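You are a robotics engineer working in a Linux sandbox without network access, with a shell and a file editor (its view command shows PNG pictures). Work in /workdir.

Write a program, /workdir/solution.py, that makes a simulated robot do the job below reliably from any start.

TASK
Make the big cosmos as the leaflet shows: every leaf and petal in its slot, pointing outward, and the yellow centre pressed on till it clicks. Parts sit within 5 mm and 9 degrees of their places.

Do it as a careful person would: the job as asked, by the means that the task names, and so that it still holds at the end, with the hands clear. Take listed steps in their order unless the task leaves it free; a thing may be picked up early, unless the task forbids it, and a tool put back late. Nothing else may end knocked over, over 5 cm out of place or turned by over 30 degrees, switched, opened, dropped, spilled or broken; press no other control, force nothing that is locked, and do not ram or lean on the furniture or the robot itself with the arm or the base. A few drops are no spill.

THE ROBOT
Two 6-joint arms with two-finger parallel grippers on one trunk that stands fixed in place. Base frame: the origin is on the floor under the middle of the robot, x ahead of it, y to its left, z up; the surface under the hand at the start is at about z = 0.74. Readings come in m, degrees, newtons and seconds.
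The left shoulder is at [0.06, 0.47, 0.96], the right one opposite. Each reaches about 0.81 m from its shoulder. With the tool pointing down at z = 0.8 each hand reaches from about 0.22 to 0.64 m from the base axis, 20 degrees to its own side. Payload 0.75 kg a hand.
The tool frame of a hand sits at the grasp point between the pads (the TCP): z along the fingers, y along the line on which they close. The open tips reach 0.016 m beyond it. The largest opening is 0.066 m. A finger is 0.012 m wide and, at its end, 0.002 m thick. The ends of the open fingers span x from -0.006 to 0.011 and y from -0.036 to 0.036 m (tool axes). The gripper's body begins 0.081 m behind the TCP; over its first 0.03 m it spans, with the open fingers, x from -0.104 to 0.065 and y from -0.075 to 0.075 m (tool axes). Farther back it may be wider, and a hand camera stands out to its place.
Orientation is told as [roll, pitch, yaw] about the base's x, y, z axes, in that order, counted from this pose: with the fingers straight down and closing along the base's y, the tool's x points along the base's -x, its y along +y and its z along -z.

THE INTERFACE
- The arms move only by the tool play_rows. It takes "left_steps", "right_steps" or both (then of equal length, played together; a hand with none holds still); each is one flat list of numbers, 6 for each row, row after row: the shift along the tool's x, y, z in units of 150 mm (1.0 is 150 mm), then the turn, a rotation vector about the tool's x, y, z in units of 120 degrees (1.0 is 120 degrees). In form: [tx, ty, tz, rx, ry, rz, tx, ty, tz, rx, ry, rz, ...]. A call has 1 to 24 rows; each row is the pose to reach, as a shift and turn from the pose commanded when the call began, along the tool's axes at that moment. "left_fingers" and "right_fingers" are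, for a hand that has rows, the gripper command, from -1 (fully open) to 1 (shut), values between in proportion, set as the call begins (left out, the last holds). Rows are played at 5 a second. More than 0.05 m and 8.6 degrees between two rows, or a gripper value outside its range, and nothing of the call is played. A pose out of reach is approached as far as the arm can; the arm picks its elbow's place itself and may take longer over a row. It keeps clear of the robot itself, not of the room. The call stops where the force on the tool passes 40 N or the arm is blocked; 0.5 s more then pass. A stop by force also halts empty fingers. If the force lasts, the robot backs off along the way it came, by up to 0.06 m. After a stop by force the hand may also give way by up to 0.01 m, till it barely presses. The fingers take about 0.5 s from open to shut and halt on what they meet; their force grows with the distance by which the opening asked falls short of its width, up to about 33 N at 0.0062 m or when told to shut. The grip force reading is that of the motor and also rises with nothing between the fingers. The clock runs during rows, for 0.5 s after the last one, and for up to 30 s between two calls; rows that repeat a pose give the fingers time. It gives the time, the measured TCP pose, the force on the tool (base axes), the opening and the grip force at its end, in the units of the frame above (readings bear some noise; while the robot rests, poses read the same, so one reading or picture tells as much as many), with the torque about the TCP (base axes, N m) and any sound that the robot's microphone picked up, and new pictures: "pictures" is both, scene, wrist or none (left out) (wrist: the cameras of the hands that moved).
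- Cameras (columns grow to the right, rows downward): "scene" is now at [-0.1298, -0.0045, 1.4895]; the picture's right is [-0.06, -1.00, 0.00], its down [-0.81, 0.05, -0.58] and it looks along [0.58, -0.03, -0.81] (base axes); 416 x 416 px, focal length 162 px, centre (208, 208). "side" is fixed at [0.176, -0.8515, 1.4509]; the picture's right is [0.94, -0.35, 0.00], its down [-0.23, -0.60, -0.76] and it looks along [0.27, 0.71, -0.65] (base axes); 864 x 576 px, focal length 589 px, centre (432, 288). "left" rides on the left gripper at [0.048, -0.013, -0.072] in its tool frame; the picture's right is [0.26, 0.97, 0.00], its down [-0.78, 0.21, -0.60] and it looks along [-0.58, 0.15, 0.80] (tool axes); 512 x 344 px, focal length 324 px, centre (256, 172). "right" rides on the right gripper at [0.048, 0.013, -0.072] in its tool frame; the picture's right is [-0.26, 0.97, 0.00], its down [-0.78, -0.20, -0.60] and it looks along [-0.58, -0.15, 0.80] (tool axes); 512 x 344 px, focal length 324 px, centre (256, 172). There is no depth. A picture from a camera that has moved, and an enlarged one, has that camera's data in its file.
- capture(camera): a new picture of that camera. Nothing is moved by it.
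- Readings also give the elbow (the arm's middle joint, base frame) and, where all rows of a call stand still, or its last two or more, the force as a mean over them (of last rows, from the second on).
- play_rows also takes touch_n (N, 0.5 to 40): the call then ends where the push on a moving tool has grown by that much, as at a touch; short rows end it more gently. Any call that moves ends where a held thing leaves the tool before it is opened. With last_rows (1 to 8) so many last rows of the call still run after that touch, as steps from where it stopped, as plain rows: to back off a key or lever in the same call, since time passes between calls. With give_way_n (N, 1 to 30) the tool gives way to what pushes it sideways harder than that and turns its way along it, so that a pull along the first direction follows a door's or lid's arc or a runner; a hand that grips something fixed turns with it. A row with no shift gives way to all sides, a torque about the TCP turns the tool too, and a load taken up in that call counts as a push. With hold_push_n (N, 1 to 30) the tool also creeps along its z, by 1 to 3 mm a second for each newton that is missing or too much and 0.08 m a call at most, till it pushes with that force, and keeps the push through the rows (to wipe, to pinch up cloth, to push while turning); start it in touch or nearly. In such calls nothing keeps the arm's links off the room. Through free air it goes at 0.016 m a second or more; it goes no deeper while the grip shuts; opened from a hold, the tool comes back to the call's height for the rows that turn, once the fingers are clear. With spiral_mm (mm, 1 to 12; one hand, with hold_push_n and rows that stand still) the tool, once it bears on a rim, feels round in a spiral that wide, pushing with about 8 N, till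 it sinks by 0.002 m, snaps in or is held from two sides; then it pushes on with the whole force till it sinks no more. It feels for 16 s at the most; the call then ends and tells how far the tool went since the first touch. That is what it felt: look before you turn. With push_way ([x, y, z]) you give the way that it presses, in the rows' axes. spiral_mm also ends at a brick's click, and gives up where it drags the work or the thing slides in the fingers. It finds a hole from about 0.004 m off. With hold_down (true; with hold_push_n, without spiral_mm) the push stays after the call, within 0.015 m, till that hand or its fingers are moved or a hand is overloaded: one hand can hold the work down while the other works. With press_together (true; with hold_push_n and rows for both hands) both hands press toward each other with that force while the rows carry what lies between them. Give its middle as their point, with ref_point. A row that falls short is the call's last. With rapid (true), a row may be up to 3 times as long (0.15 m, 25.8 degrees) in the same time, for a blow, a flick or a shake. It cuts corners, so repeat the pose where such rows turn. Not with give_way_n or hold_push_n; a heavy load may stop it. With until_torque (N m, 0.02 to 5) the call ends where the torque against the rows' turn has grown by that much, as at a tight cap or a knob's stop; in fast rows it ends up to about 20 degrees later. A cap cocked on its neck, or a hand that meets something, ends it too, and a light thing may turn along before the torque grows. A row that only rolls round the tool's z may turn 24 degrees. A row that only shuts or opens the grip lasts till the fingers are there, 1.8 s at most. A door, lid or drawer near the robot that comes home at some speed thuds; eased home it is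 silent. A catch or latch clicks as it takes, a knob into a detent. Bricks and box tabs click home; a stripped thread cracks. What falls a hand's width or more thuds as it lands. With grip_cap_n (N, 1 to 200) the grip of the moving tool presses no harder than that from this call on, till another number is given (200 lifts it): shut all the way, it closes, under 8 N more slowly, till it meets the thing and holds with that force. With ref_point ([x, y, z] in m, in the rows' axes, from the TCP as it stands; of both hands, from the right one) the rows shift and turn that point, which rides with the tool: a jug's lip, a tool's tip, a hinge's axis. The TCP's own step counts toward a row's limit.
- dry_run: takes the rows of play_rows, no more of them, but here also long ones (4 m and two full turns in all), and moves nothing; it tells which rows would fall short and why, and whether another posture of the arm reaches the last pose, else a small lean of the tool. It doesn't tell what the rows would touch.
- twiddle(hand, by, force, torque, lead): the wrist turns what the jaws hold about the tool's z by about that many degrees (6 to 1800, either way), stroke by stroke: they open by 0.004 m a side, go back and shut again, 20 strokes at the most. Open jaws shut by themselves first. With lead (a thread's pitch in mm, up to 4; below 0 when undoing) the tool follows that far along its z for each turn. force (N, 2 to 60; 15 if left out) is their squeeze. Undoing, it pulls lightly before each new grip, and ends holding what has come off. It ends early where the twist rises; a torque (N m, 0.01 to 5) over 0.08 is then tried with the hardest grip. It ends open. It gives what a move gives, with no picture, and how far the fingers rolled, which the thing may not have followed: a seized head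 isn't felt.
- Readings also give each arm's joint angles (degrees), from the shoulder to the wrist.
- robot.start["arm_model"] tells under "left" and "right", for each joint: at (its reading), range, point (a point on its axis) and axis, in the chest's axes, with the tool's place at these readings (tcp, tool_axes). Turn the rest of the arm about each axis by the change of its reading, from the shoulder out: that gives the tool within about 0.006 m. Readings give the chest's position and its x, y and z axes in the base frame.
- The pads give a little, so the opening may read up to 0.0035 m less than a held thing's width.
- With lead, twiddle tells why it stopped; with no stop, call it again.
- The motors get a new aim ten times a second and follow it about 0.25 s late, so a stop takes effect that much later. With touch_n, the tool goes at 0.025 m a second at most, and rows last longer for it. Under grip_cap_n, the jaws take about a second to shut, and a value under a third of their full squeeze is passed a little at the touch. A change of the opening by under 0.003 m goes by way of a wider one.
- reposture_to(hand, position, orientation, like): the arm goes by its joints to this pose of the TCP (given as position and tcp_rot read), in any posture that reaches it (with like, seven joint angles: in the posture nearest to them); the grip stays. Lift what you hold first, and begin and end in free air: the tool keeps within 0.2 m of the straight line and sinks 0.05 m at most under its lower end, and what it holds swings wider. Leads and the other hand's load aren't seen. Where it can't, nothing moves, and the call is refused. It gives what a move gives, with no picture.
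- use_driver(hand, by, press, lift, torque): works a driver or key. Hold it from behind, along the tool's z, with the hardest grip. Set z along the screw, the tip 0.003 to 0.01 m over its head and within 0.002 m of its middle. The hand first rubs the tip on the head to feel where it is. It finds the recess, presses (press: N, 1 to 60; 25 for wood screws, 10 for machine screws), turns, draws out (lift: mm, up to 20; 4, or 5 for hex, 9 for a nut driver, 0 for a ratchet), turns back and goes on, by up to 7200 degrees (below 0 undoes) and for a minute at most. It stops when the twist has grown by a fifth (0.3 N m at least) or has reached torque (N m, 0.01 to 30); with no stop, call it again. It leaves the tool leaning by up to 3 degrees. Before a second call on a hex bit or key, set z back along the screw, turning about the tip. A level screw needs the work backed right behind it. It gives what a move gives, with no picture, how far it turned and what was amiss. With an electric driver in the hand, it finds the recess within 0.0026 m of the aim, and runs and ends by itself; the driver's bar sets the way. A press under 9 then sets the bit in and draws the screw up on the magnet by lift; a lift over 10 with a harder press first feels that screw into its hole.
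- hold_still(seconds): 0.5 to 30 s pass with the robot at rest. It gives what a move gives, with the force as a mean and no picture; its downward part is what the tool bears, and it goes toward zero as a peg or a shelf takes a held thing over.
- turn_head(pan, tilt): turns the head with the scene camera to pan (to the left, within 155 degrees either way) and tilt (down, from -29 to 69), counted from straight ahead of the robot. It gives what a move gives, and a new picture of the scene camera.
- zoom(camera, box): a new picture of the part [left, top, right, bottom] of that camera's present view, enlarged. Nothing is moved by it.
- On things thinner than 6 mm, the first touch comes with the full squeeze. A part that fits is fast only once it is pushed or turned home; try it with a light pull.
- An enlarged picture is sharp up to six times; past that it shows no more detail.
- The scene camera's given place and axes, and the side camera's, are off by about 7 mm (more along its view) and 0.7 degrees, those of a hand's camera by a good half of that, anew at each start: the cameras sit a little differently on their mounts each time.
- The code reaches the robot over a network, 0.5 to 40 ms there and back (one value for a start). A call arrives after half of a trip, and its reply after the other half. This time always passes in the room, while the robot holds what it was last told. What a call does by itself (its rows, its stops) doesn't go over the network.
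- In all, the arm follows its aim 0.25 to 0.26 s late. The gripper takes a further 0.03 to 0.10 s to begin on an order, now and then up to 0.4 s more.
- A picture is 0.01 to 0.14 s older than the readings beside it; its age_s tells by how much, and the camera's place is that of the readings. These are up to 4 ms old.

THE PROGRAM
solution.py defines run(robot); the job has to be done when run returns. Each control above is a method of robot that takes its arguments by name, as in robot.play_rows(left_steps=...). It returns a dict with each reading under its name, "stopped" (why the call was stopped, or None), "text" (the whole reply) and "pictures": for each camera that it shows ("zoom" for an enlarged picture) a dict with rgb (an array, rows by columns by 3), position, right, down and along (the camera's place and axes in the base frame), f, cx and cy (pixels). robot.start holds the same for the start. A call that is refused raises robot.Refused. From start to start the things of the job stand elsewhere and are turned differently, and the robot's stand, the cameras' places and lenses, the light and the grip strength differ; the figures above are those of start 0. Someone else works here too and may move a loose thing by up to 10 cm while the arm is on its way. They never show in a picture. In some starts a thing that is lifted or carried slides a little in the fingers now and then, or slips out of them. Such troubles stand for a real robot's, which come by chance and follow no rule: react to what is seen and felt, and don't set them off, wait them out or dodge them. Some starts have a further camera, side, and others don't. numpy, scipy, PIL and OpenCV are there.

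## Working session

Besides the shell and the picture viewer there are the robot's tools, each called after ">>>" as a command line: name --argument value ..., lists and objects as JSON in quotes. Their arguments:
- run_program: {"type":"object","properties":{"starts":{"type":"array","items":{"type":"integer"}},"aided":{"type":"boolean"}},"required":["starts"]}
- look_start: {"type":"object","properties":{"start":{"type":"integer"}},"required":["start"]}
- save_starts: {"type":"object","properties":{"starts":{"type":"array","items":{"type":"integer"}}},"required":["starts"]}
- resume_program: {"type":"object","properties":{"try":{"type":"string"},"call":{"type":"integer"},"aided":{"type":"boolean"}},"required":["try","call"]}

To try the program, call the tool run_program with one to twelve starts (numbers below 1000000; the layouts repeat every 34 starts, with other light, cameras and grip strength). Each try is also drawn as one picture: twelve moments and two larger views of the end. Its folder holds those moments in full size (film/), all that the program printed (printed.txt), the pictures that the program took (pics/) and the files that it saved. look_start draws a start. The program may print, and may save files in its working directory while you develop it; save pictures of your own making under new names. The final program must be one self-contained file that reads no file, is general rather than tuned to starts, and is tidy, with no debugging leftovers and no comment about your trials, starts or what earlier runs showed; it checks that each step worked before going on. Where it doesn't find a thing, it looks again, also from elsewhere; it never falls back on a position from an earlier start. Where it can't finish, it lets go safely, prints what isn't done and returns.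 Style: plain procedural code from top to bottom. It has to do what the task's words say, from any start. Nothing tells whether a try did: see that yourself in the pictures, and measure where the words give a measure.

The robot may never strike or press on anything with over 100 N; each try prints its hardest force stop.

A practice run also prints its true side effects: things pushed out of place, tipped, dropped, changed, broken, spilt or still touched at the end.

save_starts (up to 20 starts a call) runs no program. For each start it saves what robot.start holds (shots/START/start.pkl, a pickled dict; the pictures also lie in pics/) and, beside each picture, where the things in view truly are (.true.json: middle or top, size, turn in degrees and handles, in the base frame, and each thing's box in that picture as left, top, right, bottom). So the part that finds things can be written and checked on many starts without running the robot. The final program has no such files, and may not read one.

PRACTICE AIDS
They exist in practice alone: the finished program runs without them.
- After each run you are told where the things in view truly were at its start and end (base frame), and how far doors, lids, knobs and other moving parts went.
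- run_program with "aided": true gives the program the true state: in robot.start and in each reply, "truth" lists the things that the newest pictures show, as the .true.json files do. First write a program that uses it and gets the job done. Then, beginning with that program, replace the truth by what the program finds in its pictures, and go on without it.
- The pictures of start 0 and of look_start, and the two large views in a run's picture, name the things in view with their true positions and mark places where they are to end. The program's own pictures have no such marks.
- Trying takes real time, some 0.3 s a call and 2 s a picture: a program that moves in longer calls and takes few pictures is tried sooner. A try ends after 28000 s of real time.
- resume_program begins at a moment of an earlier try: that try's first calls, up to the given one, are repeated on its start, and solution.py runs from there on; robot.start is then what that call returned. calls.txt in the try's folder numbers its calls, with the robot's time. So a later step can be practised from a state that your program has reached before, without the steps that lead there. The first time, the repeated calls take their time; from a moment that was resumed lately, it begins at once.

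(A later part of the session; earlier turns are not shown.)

```bash
cd /workdir; wc -l src/*.py; cat src/a_geom.py src/b_model.py
```

```text
   130 src/a_geom.py
   169 src/b_model.py
   395 src/c_vision.py
   196 src/d_motion.py
   188 src/e_world.py
   443 src/f_plan.py
   384 src/g_act.py
   120 src/h_run.py
  2025 total
from types import SimpleNamespace as Record

import cv2
import numpy as np
from scipy import ndimage
from scipy.spatial.transform import Rotation

MM = 0.001
DEG = np.pi / 180
TABLE = 0.74
UP = np.array([0.0, 0.0, 1.0])
DOWN = np.diag([-1.0, 1.0, -1.0, 1.0])
RANDOM = np.random.default_rng(0)


class Trouble(Exception):
    """A step did not go as planned."""


# ---------------------------------------------------------------- poses (4 x 4, stackable)

def shift(x=0.0, y=0.0, z=0.0):
    x, y, z = np.broadcast_arrays(x, y, z)
    T = np.tile(np.eye(4), x.shape + (1, 1))
    T[..., :3, 3] = np.stack([x, y, z], -1)
    return T


def turn(axis, angle):
    i, j = {"x": (1, 2), "y": (2, 0), "z": (0, 1)}[axis]
    T = np.tile(np.eye(4), np.shape(angle) + (1, 1))
    T[..., i, i] = T[..., j, j] = np.cos(angle)
    T[..., j, i], T[..., i, j] = np.sin(angle), -np.sin(angle)
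    return T


def inv(T):
    return np.linalg.inv(T)


def carry(T, points):
    """Points (n x 3) as the pose or poses T carry them."""
    return points @ np.swapaxes(T[..., :3, :3], -1, -2) + T[..., None, :3, 3]


def nudged(T, step):
    """T shifted by step[:3] and turned about its own origin by step[3:], in the outer axes."""
    step = np.asarray(step, float)
    out = np.broadcast_to(T, np.broadcast_shapes(T.shape, step.shape[:-1] + (4, 4))).copy()
    out[..., :3, 3] += step[..., :3]
    if step.shape[-1] == 6:
        out[..., :3, :3] = Rotation.from_rotvec(step[..., 3:]).as_matrix() @ out[..., :3, :3]
    return out


def raised(T, distance):
    return nudged(T, [0, 0, distance])


def drawn_back(T, distance):
    return T @ shift(0, 0, -distance)


def gap(A, B):
    """The step that nudges A onto B."""
    return np.r_[B[:3, 3] - A[:3, 3], Rotation.from_matrix(B[:3, :3] @ A[:3, :3].T).as_rotvec()]


def norm(v):
    return np.linalg.norm(v, axis=-1)


def grid(*axes):
    return [a.ravel() for a in np.meshgrid(*axes, indexing="ij")]


def in_batches(function, items, size):
    """function(items), worked out a batch at a time to spare memory."""
    return np.hstack([[]] + [function(items[k:k + size]) for k in range(0, len(items), size)])


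def heading(T):
    """Direction of a part's blade on the table, taken from its crosswise axis."""
    return np.arctan2(-T[..., 0, 1], T[..., 1, 1])


# ---------------------------------------------------------------- arm kinematics

UPPER, BEND, FORE, WRIST = np.hypot(0.0595, 0.3), np.arctan2(0.0595, 0.3), 0.3, 0.1998
JOINT_LOW = np.array([-170, -95, 16, -120, 13, -163]) * DEG
JOINT_HIGH = np.array([170, 67, 170, 120, 119, 163]) * DEG


def wrist_of(arm, T):
    return T[..., :3, 3] - WRIST * T[..., :3, 2] - arm.shoulder


def arm_frame(wrist):
    """The first three joint angles for a wrist place, and the forearm's axes."""
    elbow = np.arccos(np.clip((norm(wrist) ** 2 - UPPER ** 2 - FORE ** 2) / (2 * UPPER * FORE), -1, 1))
    waist = np.arctan2(wrist[..., 1], wrist[..., 0])
    lift = (np.arctan2(norm(wrist[..., :2]), wrist[..., 2]) - BEND
            - np.arctan2(FORE * np.sin(elbow), UPPER + FORE * np.cos(elbow)))
    return [waist, lift, elbow + BEND], turn("z", waist) @ turn("y", lift + elbow + BEND)


def joints_for(arm, T):
    first, forearm = arm_frame(wrist_of(arm, T))
    M = np.swapaxes(forearm, -1, -2) @ T
    return np.stack(first + [np.arctan2(M[..., 1, 2], M[..., 0, 2]), np.arccos(np.clip(M[..., 2, 2], -1, 1)),
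                             np.arctan2(M[..., 2, 1], -M[..., 2, 0])], -1)


def tool_at(arm, wrist, last):
    """The tool's pose for a wrist place and the last three joint angles."""
    T = arm_frame(wrist)[1] @ turn("z", last[..., 0]) @ turn("y", last[..., 1]) @ turn("z", last[..., 2])
    T[..., :3, 3] = arm.shoulder + wrist + WRIST * T[..., :3, 2]
    return T


def tool_for(arm, q):
    lift, fold = q[..., 1] + BEND, q[..., 1] + q[..., 2]
    radius, z = UPPER * np.sin(lift) + FORE * np.sin(fold), UPPER * np.cos(lift) + FORE * np.cos(fold)
    return tool_at(arm, np.stack([radius * np.cos(q[..., 0]), radius * np.sin(q[..., 0]), z], -1), q[..., 3:])


def joint_room(arm, T):
    """How far the joints stay from their limits."""
    q = joints_for(arm, T)
    return np.minimum(q - JOINT_LOW, JOINT_HIGH - q).min(-1)


# ---------------------------------------------------------------- shapes

def box(xs, ys, zs):
    """All points with these coordinates, which are given in mm."""
    return np.c_[tuple(grid(xs, ys, zs))] * MM


def arc(radius, z, angles):
    c, s = np.cos(angles), np.sin(angles)
    return np.c_[radius * c, radius * s, z + 0 * c], np.c_[-s, c, 0 * c]


def rings(*profile, count=36):
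    """Points round the z axis for each (radius, z) in mm."""
    return np.vstack([arc(radius * MM, z * MM, np.arange(count) * 2 * np.pi / count)[0] for radius, z in profile])


def mirrored(points):
    return np.vstack([points, points * [1, -1, 1]])


# A leaf or petal has its origin under its tab, z along the tab and x toward the blade.
HALF_X, HALF_Y, CHAMFER, TAB, COLLAR = 2.9 * MM, 5.9 * MM, 3 * MM, 16 * MM, 29.9 * MM
RIMS = {  # one half of each blade's rim, in mm
    "large": [(3.1, 6.4, 28.3), (9.1, 8.4, 30.3), (16.2, 12.1, 32.6), (24.5, 17.4, 35.5), (34.8, 24.1, 38.9),
              (42.2, 28.5, 41.3), (50.2, 31.8, 43.6), (56.8, 32.4, 45.2), (62.5, 31.1, 46.1), (71.5, 24.3, 46.3),
              (82.6, 17, 46.5), (83.1, 12.7, 45), (82.6, 8.5, 43.4), (87.8, 0, 44.6)],
    "small": [(3.6, 6.5, 29.7), (6.6, 7.4, 32.3), (12.2, 10.2, 36.9), (16.3, 12.6, 40.1), (20.9, 15.4, 43.6),
              (25, 17.6, 46.6), (29.3, 19.3, 49.4), (33.6, 19.8, 51.9), (37.3, 18.9, 53.6), (45.1, 13.3, 55.1),
              (48.5, 10.7, 55.5), (48.8, 8, 54.4), (48.5, 5.3, 53.5), (51.6, 0, 54.2)],
    "leaf": [(2.2, 6.4, 30.8), (8.5, 12.2, 34.4), (16.9, 16.9, 38.7), (25.8, 19.7, 42.9), (32.9, 20.4, 45.7),
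             (39.2, 20, 47.9), (45.4, 18.6, 49.7), (52.3, 16, 51.2), (60.8, 11.7, 52.3), (69, 6.2, 52.5),
             (76.7, 0, 52.5)]}
RIMS = {kind: np.array(rim) * MM for kind, rim in RIMS.items()}
BLADES = {kind: np.polyfit(rim[:-2, 0], rim[:-2, 2], 1) for kind, rim in RIMS.items()}  # z as a line in x
LYING = {"large": 27 * DEG, "small": 47 * DEG, "leaf": 34 * DEG, "centre": 0.0}  # tilt when resting on the table
FALLEN = {"large": (31, 63, 194), "small": (40, 67, 211), "leaf": (45, 60, 204)}  # keeled over, on its side, its back
HEAD = shift(0, 0, COLLAR)

# The yellow centre has its origin in the middle of its flat underside.
DOME = rings((19.3, 0), (19.3, 13.5), (15.3, 18.2), (8, 21.5), (1, 22.6))

PIECES = {kind: [box((-2.9, 2.9), (-5.9, 5.9), heights) for heights in ((0, 16), (16, 30))]
          + [mirrored(rim[k:k + 2]) for k in range(len(rim) - 1)] for kind, rim in RIMS.items()}
PIECES["centre"] = [DOME]
BODY = {kind: np.vstack([PIECES[kind][0], mirrored(rim), rim * [1, 0, 1]]) for kind, rim in RIMS.items()}
BODY["centre"] = rings((19.3, 0), (18, 16), count=12)

# The stand has its origin in the middle of the green disc's top.
DISC_R, DISC_H, BOSS_R, PEG_H = 54 * MM, 14 * MM, 8 * MM, 27 * MM
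BASE_R, BASE_TOP, STAND_H, RACK_H = 75 * MM, -95 * MM, 125 * MM, 20 * MM
BASE, STEM, DISC = rings((75, -125), (75, -95)), rings((8, -95), (8, 29)), rings((54, 0), (54, -14), (10, -30))
BOSS, PEG = rings((8, 0), (8, 17), count=24), rings((3.9, 17), (3.9, 24.5), (2.6, 27), count=16)
SLOT_X, SLOT_Y, DEPTH, PEG_DEPTH = 3.3 * MM, 6.3 * MM, 14 * MM, 9.5 * MM
SLOTS = {"leaf": turn("z", np.array([-20, -160]) * DEG) @ shift(66 * MM, 0, BASE_TOP),  # in the leaflet's order
         "large": turn("z", np.arange(0, 360, 45) * DEG) @ shift(45 * MM),
         "small": turn("z", np.arange(18, 360, 72) * DEG) @ shift(25 * MM),
         "centre": shift(0, 0, [PEG_H])}
ORDER = list(SLOTS)
SEATS = {kind: slots @ shift(0, 0, -PEG_DEPTH if kind == "centre" else -DEPTH) for kind, slots in SLOTS.items()}
SLUMP = shift(-0.55 * MM) @ turn("y", 3.7 * DEG)  # a seated part leans outward as far as its slot lets it

# The hand, in the tool frame. A finger's y counts from its inner face.
PAD = np.array([3.4, 0, 17]) * MM  # between the fingertips
FINGER = np.vstack([box((-1.5, 8.5), (0, 2.5), (17.4,)), box((-24, 22), (6, 28), (-45,)),
                    box((-24, 22), (8, 36), (-62,))])
FINGERTIP = np.vstack([box((-1.5, 8.5), (0, 2.5), (17,)), box((-5, 10.5), (1, 7), (7,)),
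                       box((-9, 13), (2, 12), (-5,)), box((-14, 1, 16), (3, 18), (-20,))])
HAND = np.vstack([box((-20, 0, 22), (-38, -15, 15, 38), (-40,)), box((-20, 27), np.linspace(-75, 75, 7), (-68,)),
                  box((-20, 27), (-75, 75), (-100,)), box((-114, -88, -62, -40), (-22, 0, 22), (-90,)),
                  box((-114,), (-22, 0, 22), (-135,)), box((48, 68), (-26, 0, 26), (-68,)),
                  box((68,), (-26, 0, 26), (-94,)), rings((42, -150), (42, -220), count=8)])


def segments(pieces):
    """Sample points and their tangents along straight pieces (from, to, count)."""
    a, b, count = (np.repeat(column, [piece[2] for piece in pieces], 0) for column in zip(*pieces))
    along = (np.hstack([np.arange(piece[2]) for piece in pieces]) + 0.5) / count * 0.9 + 0.05
    return a + (b - a) * along[:, None], (b - a) / norm(b - a)[:, None]


def finger_edges(opening):
    corners = np.array([(7.96, 0.24, 17.38), (-1.23, 0.1, 17.13), (-12.17, 3.08, -14),
                        (8.58, 2.48, 16.59), (14.88, 15.42, -14)]) * MM + [0, opening / 2, 0]
    return segments([(c[i], c[j], count) for c in (corners, corners * [1, -1, 1])
                     for i, j, count in ((0, 1, 4), (1, 2, 12), (3, 4, 10))])


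def seen_from(eye, points):
    """Where the points show to an eye that looks at the origin, in units of its focal length."""
    rays = (points - eye) @ np.linalg.svd(eye[None])[2].T
    return rays[:, 1:] / np.maximum(abs(rays[:, :1]), 0.01)


def silhouette(points, eye):
    """The outline of a convex body from the place eye."""
    outline = points[cv2.convexHull(seen_from(eye, points).astype("f4"), returnPoints=False)[:, 0]]
    return segments([(a, b, 1 + int(norm(b - a) / 0.004)) for a, b in zip(outline, np.roll(outline, 1, 0))])


def unhidden(points, pieces, eye):
    """Which of the points no convex piece hides from the place eye."""
    def pixels(places):
        return np.clip(seen_from(eye, places) * 200 + 250, 0, 499).astype("i4")

    depths = np.full((500, 500), np.inf, "f4")
    for piece in sorted(pieces, key=lambda piece: -norm(piece - eye).max()):
        cv2.fillConvexPoly(depths, cv2.convexHull(pixels(piece)), float(norm(piece - eye).max()))
    columns, rows = pixels(points).T
    return norm(points - eye) < cv2.erode(depths, np.ones((3, 3)))[rows, columns] + 2 * MM


OUTLINES = {kind: segments([(a, b, 3) for half in (rim, rim * [1, -1, 1]) for a, b in zip(half, half[1:])])
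            for kind, rim in RIMS.items()}


def part_edges(kind, eye, with_tab=True):
    """The edges of a part that show from the place eye."""
    if kind == "centre":
        return silhouette(DOME, eye)
    corners = [(HALF_X, HALF_Y), (-HALF_X, HALF_Y), (-HALF_X, -HALF_Y), (HALF_X, -HALF_Y)]
    facing = [eye[1] > HALF_Y, eye[0] < -HALF_X, eye[1] < -HALF_Y, eye[0] > HALF_X]
    pieces = []
    for i, (c, d) in enumerate(zip(corners, corners[1:] + corners[:1])):
        if facing[i] != facing[i - 1]:
            pieces.append(((*c, TAB + MM), (*c, COLLAR - MM), 6))
            if with_tab:
                pieces.append(((*c, CHAMFER + MM), (*c, TAB - MM), 6))
        if facing[i]:
            pieces.append(((*c, TAB), (*d, TAB), 5))
            if with_tab:
                pieces.append(((*c, CHAMFER), (*d, CHAMFER), 5))
        elif i != 3:
            pieces.append(((*c, COLLAR), (*d, COLLAR), 4))
    rim, (slope, level), (points, tangents) = RIMS[kind], BLADES[kind], segments(pieces)
    under, over = (p @ [-slope, 0, 1] - level for p in (points, eye))
    x, y, _ = (points + (eye - points) * (under / (under - over))[:, None]).T
    seen = (under * over > 0) | (abs(y) > np.interp(x, rim[:, 0], rim[:, 1], -1, -1) + MM)
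    return np.vstack([points[seen], OUTLINES[kind][0]]), np.vstack([tangents[seen], OUTLINES[kind][1]])


def blade_points(kind, across, wider=0.0):
    rim = RIMS[kind][1:-1] + [0, wider, 0]
    return np.vstack([rim * [1, share, 1] for share in across])


INSIDE = {kind: blade_points(kind, (-0.8, -0.3, 0.3, 0.8)) for kind in RIMS}
AROUND = {kind: np.vstack([blade_points(kind, (1, -1), 5 * MM), rim[-1] + box((5,), (-8, 0, 8), (0,))])
          for kind, rim in RIMS.items()}
INSIDE["centre"], AROUND["centre"] = rings((6, 10), (15, 10), count=12), rings((29, 10), count=24)
MIDDLE = {kind: points.mean(0) for kind, points in INSIDE.items()}


def slot_edges(slots):
    points, tangents = segments(
        [((s * SLOT_X, -4.5 * MM, 0), (s * SLOT_X, 4.5 * MM, 0), 5) for s in (1, -1)]
        + [((-2 * MM, s * SLOT_Y, 0), (2 * MM, s * SLOT_Y, 0), 3) for s in (1, -1)])
    return carry(slots, points).reshape(-1, 3), (tangents @ np.swapaxes(slots[:, :3, :3], 1, 2)).reshape(-1, 3)


def pieces_at(kind, T):
    return [carry(T, piece) for piece in PIECES[kind]]


def seated_pieces(stand, filled):
    return [piece for kind in SEATS for seat in SEATS[kind][filled[kind]]
            for piece in pieces_at(kind, stand @ seat @ SLUMP)]
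```

```bash
cd /workdir; cat src/c_vision.py
```

```text
# ---------------------------------------------------------------- pictures

def soft(x):
    return 0.5 + 0.5 * np.tanh(x)


def tint_of(rgb):
    """A camera's colour cast, from a picture that shows mostly the grey table."""
    pixels = np.log(rgb[::3, ::3].reshape(-1, 3) + 6.0)
    pixels, tint = pixels[pixels.mean(1) > 4.1], np.zeros(3)
    for spread in (0.35, 0.15, 0.08):
        tint = np.median(pixels[np.ptp(pixels - tint, axis=1) < spread], axis=0)
    return tint - tint.mean()


def make_view(picture, tint):
    """A picture with its camera's pose, and its colours as logarithms relative to the grey table."""
    u, _, v = np.linalg.svd(np.c_[picture["right"], picture["down"], picture["along"]])
    T = shift(*picture["position"])
    T[:3, :3] = u @ v
    rgb = cv2.GaussianBlur(picture["rgb"].astype("f4"), (0, 0), 0.7)
    log = (np.log(rgb + 6) - tint).astype("f4")
    light = log.mean(2)
    table = np.median(np.r_[light[(np.ptp(log, axis=2) < 0.08) & (light > 4.1)], np.full(300, 5.0)])
    return Record(T=T, f=picture["f"], centre=np.array([picture["cx"], picture["cy"]]), rgb=rgb,
                  red=log[..., 0] - log[..., 1], blue=log[..., 2] - log[..., 1], light=light - np.float32(table),
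                  clear=np.ones_like(light), colours={}, masked={}, tool=None)


def project(view, points):
    q = (points - view.T[:3, 3]) @ view.T[:3, :3]
    return q[..., :2] / np.maximum(q[..., 2:], 0.01) * view.f + view.centre


def cast(view, pixels, z):
    """Where the rays of these pixels meet the height z."""
    rays = np.c_[(pixels - view.centre) / view.f, np.ones(len(pixels))] @ view.T[:3, :3].T
    return view.T[:3, 3] + rays * ((z - view.T[2, 3]) / np.minimum(rays[:, 2], -0.05))[:, None]


def sample(image, pixels, outside=0.0):
    flat = (pixels.reshape(-1, 2) - 0.5).astype("f4")
    count = len(flat)
    flat = np.vstack([flat, np.zeros((-count % 1024 + 1024, 2), "f4")]).reshape(-1, 1024, 2)
    out = cv2.remap(image, flat, None, cv2.INTER_LINEAR, borderMode=cv2.BORDER_CONSTANT, borderValue=(outside,) * 3)
    return out.reshape(-1, *image.shape[2:])[:count].reshape(pixels.shape[:-1] + image.shape[2:])


def blot(view, image, pieces, margin):
    """A copy of the image with these convex pieces blacked out, and a margin (pixels) round them."""
    image = image.copy()
    for piece in pieces:
        hull = cv2.convexHull(np.clip(project(view, piece), -9000, 9000).astype("i4"))
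        cv2.fillConvexPoly(image, hull, 0)
        cv2.polylines(image, [hull], True, 0, 2 * margin + 1)
    return image


def hide(view, pieces, margin=1):
    """The view with all that these pieces cover marked as telling nothing."""
    return Record(**{**vars(view), "clear": blot(view, view.clear, pieces, margin), "masked": {}})


def in_sight(view, points):
    return sample(view.clear, project(view, points)) > 0.7


def wide_blur(image):
    small = cv2.resize(image.astype("f4"), None, fx=1 / 8, fy=1 / 8, interpolation=cv2.INTER_AREA)
    return cv2.resize(cv2.GaussianBlur(small, (0, 0), 4), image.shape[::-1])


def colour(view, name):
    """How well each pixel fits a material, from 0 to 1."""
    if name not in view.colours:
        red, blue, light = view.red, view.blue, view.light
        if name == "large":
            fit = soft((red - 0.19) / 0.04) * soft((blue - 0.1 * red + 0.07) / 0.05) * soft((light + 1.5) / 0.2)
        elif name == "leaf":
            fit = soft((-red - 0.14) / 0.05) * soft((-blue - 0.2) / 0.08)
        elif name == "disc":
            fit = soft((0.13 - abs(red + 0.2)) / 0.03) * soft((-blue - 0.25) / 0.06) * soft((light + 0.85) / 0.1)
        elif name == "stem":
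            fit = colour(view, "leaf") * soft((-light - 0.75) / 0.15)
        elif name == "wood":
            fit = soft((red - 0.12) / 0.04) * soft((-blue - 0.2) / 0.05) * soft((blue + 1.0) / 0.1)
        elif name == "centre":
            fit = soft((red - 0.14) / 0.05) * soft((0.55 - red) / 0.05) * soft((-blue - 0.95) / 0.15)
        elif name == "pale":
            fit = soft((0.11 - abs(red)) / 0.03) * soft((-blue - 0.17) / 0.05) * soft((blue + 0.75) / 0.1)
        elif name == "grey":
            fit = soft((0.1 - abs(red)) / 0.03) * soft((0.11 - abs(blue)) / 0.03) * soft((light + 1.0) / 0.1)
        elif name == "cream":
            fit = soft((red - blue - 0.1) / 0.02) * soft((0.26 - red + blue) / 0.02) * soft((light + 0.8) / 0.1)
        elif name == "edge":
            grey = np.log(view.rgb + 8)
            fit = soft(((cv2.dilate(grey, np.ones((5, 5))) - cv2.erode(grey, np.ones((5, 5)))).max(2) - 0.14) / 0.05)
        elif name == "light":
            fit = np.clip(light, -1.5, 0)
        else:
            ground = np.zeros_like(light)
            for _ in range(2):
                table = colour(view, "grey") * (light < ground + 0.2)
                ground = wide_blur(table * light) / (wide_blur(table) + 0.02)
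            fit = soft((light - ground - 0.17) / 0.06) * soft((0.12 - abs(red)) / 0.03) * soft((blue + 0.6) / 0.1)
        view.colours[name] = fit.astype("f4")
    return view.colours[name]


def share(view, name, poses, points):
    """For each pose, the share of these points that shows a material. Hidden points count for little."""
    if name not in view.masked:
        view.masked[name] = np.dstack([colour(view, name) * view.clear, view.clear])
    if len(poses) > 4000 or not len(poses):
        return in_batches(lambda some: share(view, name, some, points), poses, 4000)
    lens = np.c_[view.f * np.eye(3, 2), np.r_[view.centre - 0.5, 1]] @ inv(view.T)[:3]
    x, y, z = np.moveaxis(lens @ poses, 1, 0).astype("f4") @ np.c_[points, np.ones(len(points))].T.astype("f4")
    z = np.maximum(z, 0.01)
    fit, seen = cv2.reduce(cv2.remap(view.masked[name], x / z, y / z, cv2.INTER_LINEAR), 1, cv2.REDUCE_AVG)[:, 0].T
    return fit / (0.25 + 0.75 * seen)


# ---------------------------------------------------------------- fitting a shape to a picture

def spread_of(mm, degrees):
    return np.r_[np.broadcast_to(mm, 3) * MM, np.broadcast_to(degrees, 3) * DEG]


def polish(score, T, spread, rounds=7, count=160):
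    """Climb score(poses) from the pose T by ever smaller random steps."""
    for k in range(rounds):
        steps = RANDOM.normal(size=(count, 6)) * spread * 0.72 ** k
        steps[0] = 0
        poses = nudged(T, steps)
        scores = score(poses)
        T = poses[scores.argmax()]
    return T, float(scores.max())


def find_edges(view, points, tangents, reach):
    """For each point, the strongest edge across its tangent within reach (pixels)."""
    def change(values):
        step = values[:, 8:] - values[:, :-8]
        return np.nan_to_num(norm(step - 0.7 * step.mean(-1, keepdims=True)))

    at = project(view, points)
    along = project(view, points + 1e-4 * tangents) - at
    normal = along[:, ::-1] * [1, -1] / (norm(along)[:, None] + 1e-12)
    steps = np.arange(-4 * np.ceil(reach) - 12, 4 * np.ceil(reach) + 13) / 4
    across = at[:, None] + normal[:, None] * steps[:, None]
    profile = sample(view.rgb, across, np.nan)
    strength, steps, rows = change(np.log(profile + 8)), steps[4:-4], np.arange(len(at))
    peak = (strength[:, 5:-5] >= strength[:, 6:-4]) & (strength[:, 5:-5] >= strength[:, 4:-6])
    peak &= sample(view.clear, across[:, 9:-9]) > 0.7
    best = (peak * np.sqrt(strength[:, 5:-5]) * np.exp(-0.5 * (steps[5:-5] / reach) ** 2)).argmax(1) + 5
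    near = best[:, None] + np.arange(-5, 6)
    slope = change(profile)[rows[:, None], near]
    weight = np.maximum(slope - 0.75 * slope.max(1, keepdims=True), 0) + 1e-9
    offset = (weight * steps[near]).sum(1) / weight.sum(1)
    found = peak[rows, best - 5] & (strength[rows, best] > 0.035) & np.isfinite(profile).all((1, 2))
    return at + normal * offset[:, None], normal, found


def fit_edges(views, edges, T, spread, reaches):
    """Move the pose T till its edges(eye) lie on edges of the pictures.

    spread tells how far it may move along and about its own axes, reaches how far (mm) each round looks.
    Gives the pose and the share of the edge points in sight that were met.
    """
    prior, met = T, 0.0
    for reach in reaches:
        matches = []
        for view in views:
            points, tangents = edges((inv(T) @ view.T)[:3, 3])
            seen = in_sight(view, carry(T, points))
            if seen.any():
                points, tangents = points[seen], tangents[seen] @ T[:3, :3].T
                pixels = np.clip(reach * MM * view.f / np.median(norm(carry(T, points) - view.T[:3, 3])), 1.5, 60)
                matches.append((view, points, *find_edges(view, carry(T, points), tangents, pixels), pixels / 3))
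        if not matches:
            return T, 0.0
        for _ in range(3):
            tries = T @ nudged(np.eye(4), np.vstack([np.zeros(6), 1e-5 * np.eye(6)]))
            miss = np.hstack([((project(view, carry(tries, points)) - target) * normal).sum(-1) / noise + 1e3 * ~found
                              for view, points, target, normal, found, noise in matches])
            slope = (miss[1:] - miss[0]) / 1e-5
            weight = (miss[0] < 500) / (1 + miss[0] ** 2) ** 1.5
            pull = np.diag(1 / spread ** 2)
            step = np.linalg.solve((slope * weight) @ slope.T + pull,
                                   pull @ gap(np.eye(4), inv(T) @ prior) - (slope * weight) @ miss[0])
            T = T @ nudged(np.eye(4), step)
        met = float((abs(miss[0]) < 1.5).sum() / max(miss.shape[1], 25))
    return T, met


# ---------------------------------------------------------------- finding the parts

STALK = {"large": "large", "small": "pale", "leaf": "stem"}
ON_COLLAR, ON_TAB = box((0,), (-3, 3), (19, 23, 27)), box((0,), (-3, 3), (4, 8, 12))
BESIDE_STALK = box((0,), (-10, 10), (8, 16, 24)), box((-8, 8), (0,), (8, 15, 22))


def part_score(view, kind, poses):
    """How well the picture fits a part at each of these poses (about 1 at best).

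    A blade that is seen edge-on or in the shade shows little colour; then the stalk and the outline count.
    """
    def at(name, points):
        return share(view, name, poses, points)

    blade = at(kind, INSIDE[kind]) - 0.8 * at(kind, AROUND[kind])
    if kind == "centre":
        return blade - at("small", rings((22, 10), count=24))
    collar, tab = at(STALK[kind], ON_COLLAR), at("wood", ON_TAB)
    stalk = collar - np.minimum(*(at(STALK[kind], points) for points in BESIDE_STALK))
    outline = at("edge", OUTLINES[kind][0][1::3])
    return np.maximum(0.75 * blade + 0.25 * stalk + 0.1 * tab, stalk * tab * (0.2 + 0.55 * outline + 0.2 * blade))


def candidates(view, kind, showing, anchor, pitch, near, within, fits):
    """Resting poses of a part that have its point anchor where the picture is showing something, and that fit."""
    pixels = np.argwhere((showing * view.clear)[::2, ::2] > 0.6)[:, ::-1] * 2 + 0.5
    spins, found = turn("z", np.arange(0, 360, 360 if kind == "centre" else 15) * DEG), []
    for rest in resting_poses(kind):
        x, y, z = carry(rest, anchor[None])[0]
        places = np.unique(np.round(cast(view, pixels, z)[:, :2] / pitch), axis=0) * pitch
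        keep = (places[:, 0] > 0.2) & (places[:, 0] < 0.8) & (abs(places[:, 1]) < 0.72)
        places = places[keep if near is None else norm(places - near[:2]) < within]
        poses = (shift(places[:, :1], places[:, 1:]) @ spins @ shift(-x, -y) @ rest).reshape(-1, 4, 4)
        poses = poses[fits(poses)]
        found.append(poses[part_score(view, kind, poses) > 0.25])
    return np.concatenate(found)


def on_ground(kind, poses, level=TABLE):
    """The poses raised or lowered till the part touches that level."""
    return shift(0, 0, level - carry(poses, BODY[kind])[..., 2].min(-1)) @ poses


def resting_poses(kind):
    """How a part rests: upright in a rack, lying on the table or a rack, or as it may after a fall."""
    if kind == "centre":
        return shift(0, 0, TABLE + np.array([0, RACK_H]))
    tilts = np.array([4 * DEG, *(LYING[kind] + np.array([0, -13, 12, 0]) * DEG)])
    poses = shift(0, 0, TABLE + np.array([6, 2, 2, 21, 22]) * MM) @ turn("y", tilts)
    keel, side, back = np.array(FALLEN[kind]) * DEG
    fallen = turn("x", [keel, -keel, side, -side, 0]) @ turn("y", [*tilts[[1, 1]], -np.pi / 2, -np.pi / 2, back])
    return np.concatenate([poses, on_ground(kind, fallen)])


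def find_parts(view, kind, most, near=None, within=np.inf):
    """The poses that fit a part of this kind best, with their scores. What one explains is wiped for the next."""
    def score(T):
        return part_score(view, kind, T @ inv(middle)) - 0.03 * (T[:, 2, 2] < 0.3) - 0.03 * abs(T[:, 2, 1])

    own = {name: colour(view, name) for name in (kind, STALK.get(kind, kind))}
    view = Record(**{**vars(view), "colours": {**view.colours, **own}, "masked": {}})
    middle, found = shift(*MIDDLE[kind]), []
    poses = candidates(view, kind, own[kind], MIDDLE[kind], 0.008, near, within,
                       lambda T: share(view, kind, T, INSIDE[kind][::3]) > 0.3)
    if kind != "centre":
        by_wood = own[STALK[kind]] * cv2.dilate(colour(view, "wood"), np.ones((7, 7)))
        more = candidates(view, kind, by_wood, (TAB + 2 * MM) * UP, 0.004, near, within + 0.04,
                          lambda T: share(view, STALK[kind], T, ON_COLLAR) * share(view, "wood", T, ON_TAB) > 0.5)
        poses = np.concatenate([poses, more])
    poses = poses @ middle
    scores, places = score(poses), cast(view, project(view, poses[:, :3, 3]), TABLE + RACK_H)
    while len(found) < most and scores.max(initial=0) > 0.3:
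        distance = norm(places - places[scores.argmax()])
        starts, left, rough, fine = poses[distance < 0.025], scores[distance < 0.025], [], []
        while len(rough) < 12 and left.max() > max(0.25, scores.max() - 0.3):
            first = starts[left.argmax()]
            rough.append(polish(score, first, spread_of((3, 3, 1), 0 if kind == "centre" else (3, 3, 7))))
            left[norm((starts - first)[:, :3, :2].reshape(-1, 6)) < 0.4] = -1
        for T, fit in sorted(rough, key=lambda t: -t[1])[:6]:
            T, met = fit_part([view], kind, T @ inv(middle), spread_of(2, 3), (2.5, 1.5, 0.8))
            fine.append((T, 0.7 * fit + 0.3 * met))
        found.append(max(fine, key=lambda t: t[1]))
        view.colours |= {name: blot(view, colour(view, name), pieces_at(kind, found[-1][0]), 2) for name in own}
        view.masked = {}
        around = (distance < 0.09) & (scores > 0.25)
        scores[around] = np.minimum(scores[around], score(poses[around]))
        scores[distance < 0.01] = -1
    return sorted(found, key=lambda t: -t[1])


def reversed_in_depth(kind, T, eye):
    """The pose in which a part looks much as it does at T, but with near and far exchanged."""
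    middle = middle_of(kind, T)
    ray = (middle - eye) / norm(middle - eye)
    return (np.eye(4) - 2 * np.outer(np.r_[ray, 0], np.r_[ray, -ray @ middle])) @ T @ np.diag([1, -1, 1, 1])


def fit_any_way_up(view, kind, T):
    """The pose T, or one that looks alike but fits plainly better: a part that has fallen may lean on anything."""
    def rated(pose, met):
        height = carry(pose, BODY[kind])[:, 2].min() - TABLE
        return pose, met + 0.5 * part_score(view, kind, pose[None])[0] - 5 * max(abs(height - 0.012) - 0.022, 0)

    eye, pivot = view.T[:3, 3], shift(*MIDDLE[kind])
    T, met = fit_part([view], kind, T, spread_of(1, 2), (1.5, 0.8, 0.8))
    fits = [rated(T, met + 0.06)]
    for start in (T, reversed_in_depth(kind, T, eye)) * 5 * (met < 0.85):
        step = np.r_[(middle_of(kind, T) - eye) * RANDOM.normal(0, 0.07), RANDOM.normal(0, 7 * DEG, 3)]
        start = polish(lambda poses: part_score(view, kind, poses @ inv(pivot)), nudged(start @ pivot, step),
                       spread_of(3, 5), 6, 120)[0]
        fits.append(rated(*fit_part([view], kind, start @ inv(pivot), spread_of(8, 8), (3, 2.5, 1.5, 1.2, 0.8, 0.8))))
    return max(fits, key=lambda fit: fit[1])[0]


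def fit_part(views, kind, T, spread, reaches=(3, 2, 1.2, 0.8, 0.6), with_tab=True):
    def edges(eye):
        points, tangents = part_edges(kind, eye + pivot[:3, 3], with_tab)
        return points - pivot[:3, 3], tangents

    pivot = np.eye(4) if kind == "centre" else HEAD
    T, met = fit_edges(views, edges, T @ pivot, spread * (np.repeat([1, 0.3], 3) if kind == "centre" else 1), reaches)
    return T @ inv(pivot), met


# ---------------------------------------------------------------- finding the stand

def empty_slots(filled, kinds=("leaf", "large", "small")):
    return np.concatenate([SLOTS[kind][~filled[kind]] for kind in kinds])


def stand_edges(filled, eye):
    """The edges of the stand and of the parts in it that show from the place eye."""
    toward, all_round = np.arctan2(eye[1], eye[0]), np.arange(0, 360, 6) * DEG
    sides = toward + np.arccos(min(BOSS_R / norm(eye[:2]), 1)) * np.array([1, -1])
    outlines = [slot_edges(empty_slots(filled)), arc(DISC_R, 0, all_round), silhouette(BOSS, eye), silhouette(PEG, eye),
                arc(BASE_R, BASE_TOP, all_round[norm(eye[:2]) * np.cos(all_round - toward) < BASE_R]),
                arc(BOSS_R, BASE_TOP, toward + np.arange(-60, 61, 20) * DEG),
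                segments([(foot, foot + [0, 0, 0.053], 12) for foot in arc(BOSS_R, BASE_TOP + 2 * MM, sides)[0]])]
    for kind in RIMS:
        for seat in SEATS[kind][filled[kind]] @ SLUMP:
            points, tangents = part_edges(kind, (inv(seat) @ np.r_[eye, 1])[:3], with_tab=False)
            keep = (points[:, 0] < HALF_X + MM) | (np.arange(len(points)) % 6 == 0)
            outlines.append((carry(seat, points[keep]), tangents[keep] @ seat[:3, :3].T))
    points, tangents = (np.vstack(part) for part in zip(*outlines))
    through = points + (eye - points) * (points[:, 2:] + DISC_H / 2) / (points[:, 2:] - eye[2])
    under_disc = (points[:, 2] < -MM) & (norm(through[:, :2]) < DISC_R + 12 * MM)
    seen = ~under_disc & unhidden(points, [BOSS, PEG, *seated_pieces(np.eye(4), filled)], eye)
    return points[seen], tangents[seen]


def fit_stand(views, T, filled, spread, reaches):
    return fit_edges(views, lambda eye: stand_edges(filled, eye), T, spread, reaches)


def disc_score(view, poses):
    return (share(view, "disc", poses, rings((35, 0), (51, 0), (51, -14), count=24))
            - share(view, "disc", poses, rings((63, -7), count=24)))


def stand_score(view, poses, filled):
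    """How well the picture fits the disc, its empty slots and the petals in the others."""
    def at(slots, points):
        return carry(slots, points).reshape(-1, 3)

    score = disc_score(view, poses)
    for kind in RIMS:
        empty, seats = SLOTS[kind][~filled[kind]], SEATS[kind][filled[kind]]
        if len(empty):
            score += 0.1 * len(empty) * (share(view, "light", poses, at(empty, box((0,), (-9, 9), (0,))))
                                         - share(view, "light", poses, at(empty, box((0,), (-4, 0, 4), (0,)))))
        if len(seats):
            score += 0.12 * len(seats) * (share(view, kind, poses, at(seats, INSIDE[kind][::3]))
                                          - share(view, kind, poses, at(seats, AROUND[kind][::3])))
    return score


def track_stand(view, T, filled, mm):
    """The stand's pose and score, looking only near the pose T."""
    return polish(lambda poses: stand_score(view, poses, filled), T, spread_of(mm, (1.5, 1.5, 2.5)), 8, 250)


def find_stand(view, filled):
    """The stand's pose and score, looking everywhere."""
    pixels = np.argwhere(colour(view, "disc")[::2, ::2] > 0.6)[:, ::-1] * 2 + 0.5
    places = np.unique(np.round(cast(view, pixels, TABLE + STAND_H)[:, :2] / 0.004), axis=0) * 0.004
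    places = places[(places[:, 0] > 0.2) & (places[:, 0] < 0.8)]
    if not len(places):
        return None, 0.0
    poses = shift(*places.T, TABLE + STAND_H)
    rough = disc_score(view, poses) + filled["large"].mean() * share(view, "large", poses, rings((100, 28)))
    x, y, yaw = grid(np.arange(-3, 4) * 3 * MM, np.arange(-3, 4) * 3 * MM, np.arange(0, 360, 3) * DEG)
    poses = poses[rough.argmax()] @ shift(x, y) @ turn("z", yaw)
    scores, tries = stand_score(view, poses, filled), []
    for _ in range(6):
        tries.append(polish(lambda T: stand_score(view, T, filled), poses[scores.argmax()], spread_of(2, 1.5)))
        scores[np.cos(yaw - yaw[scores.argmax()]) > 0.95] = -9
    return max(tries, key=lambda t: t[1])
```

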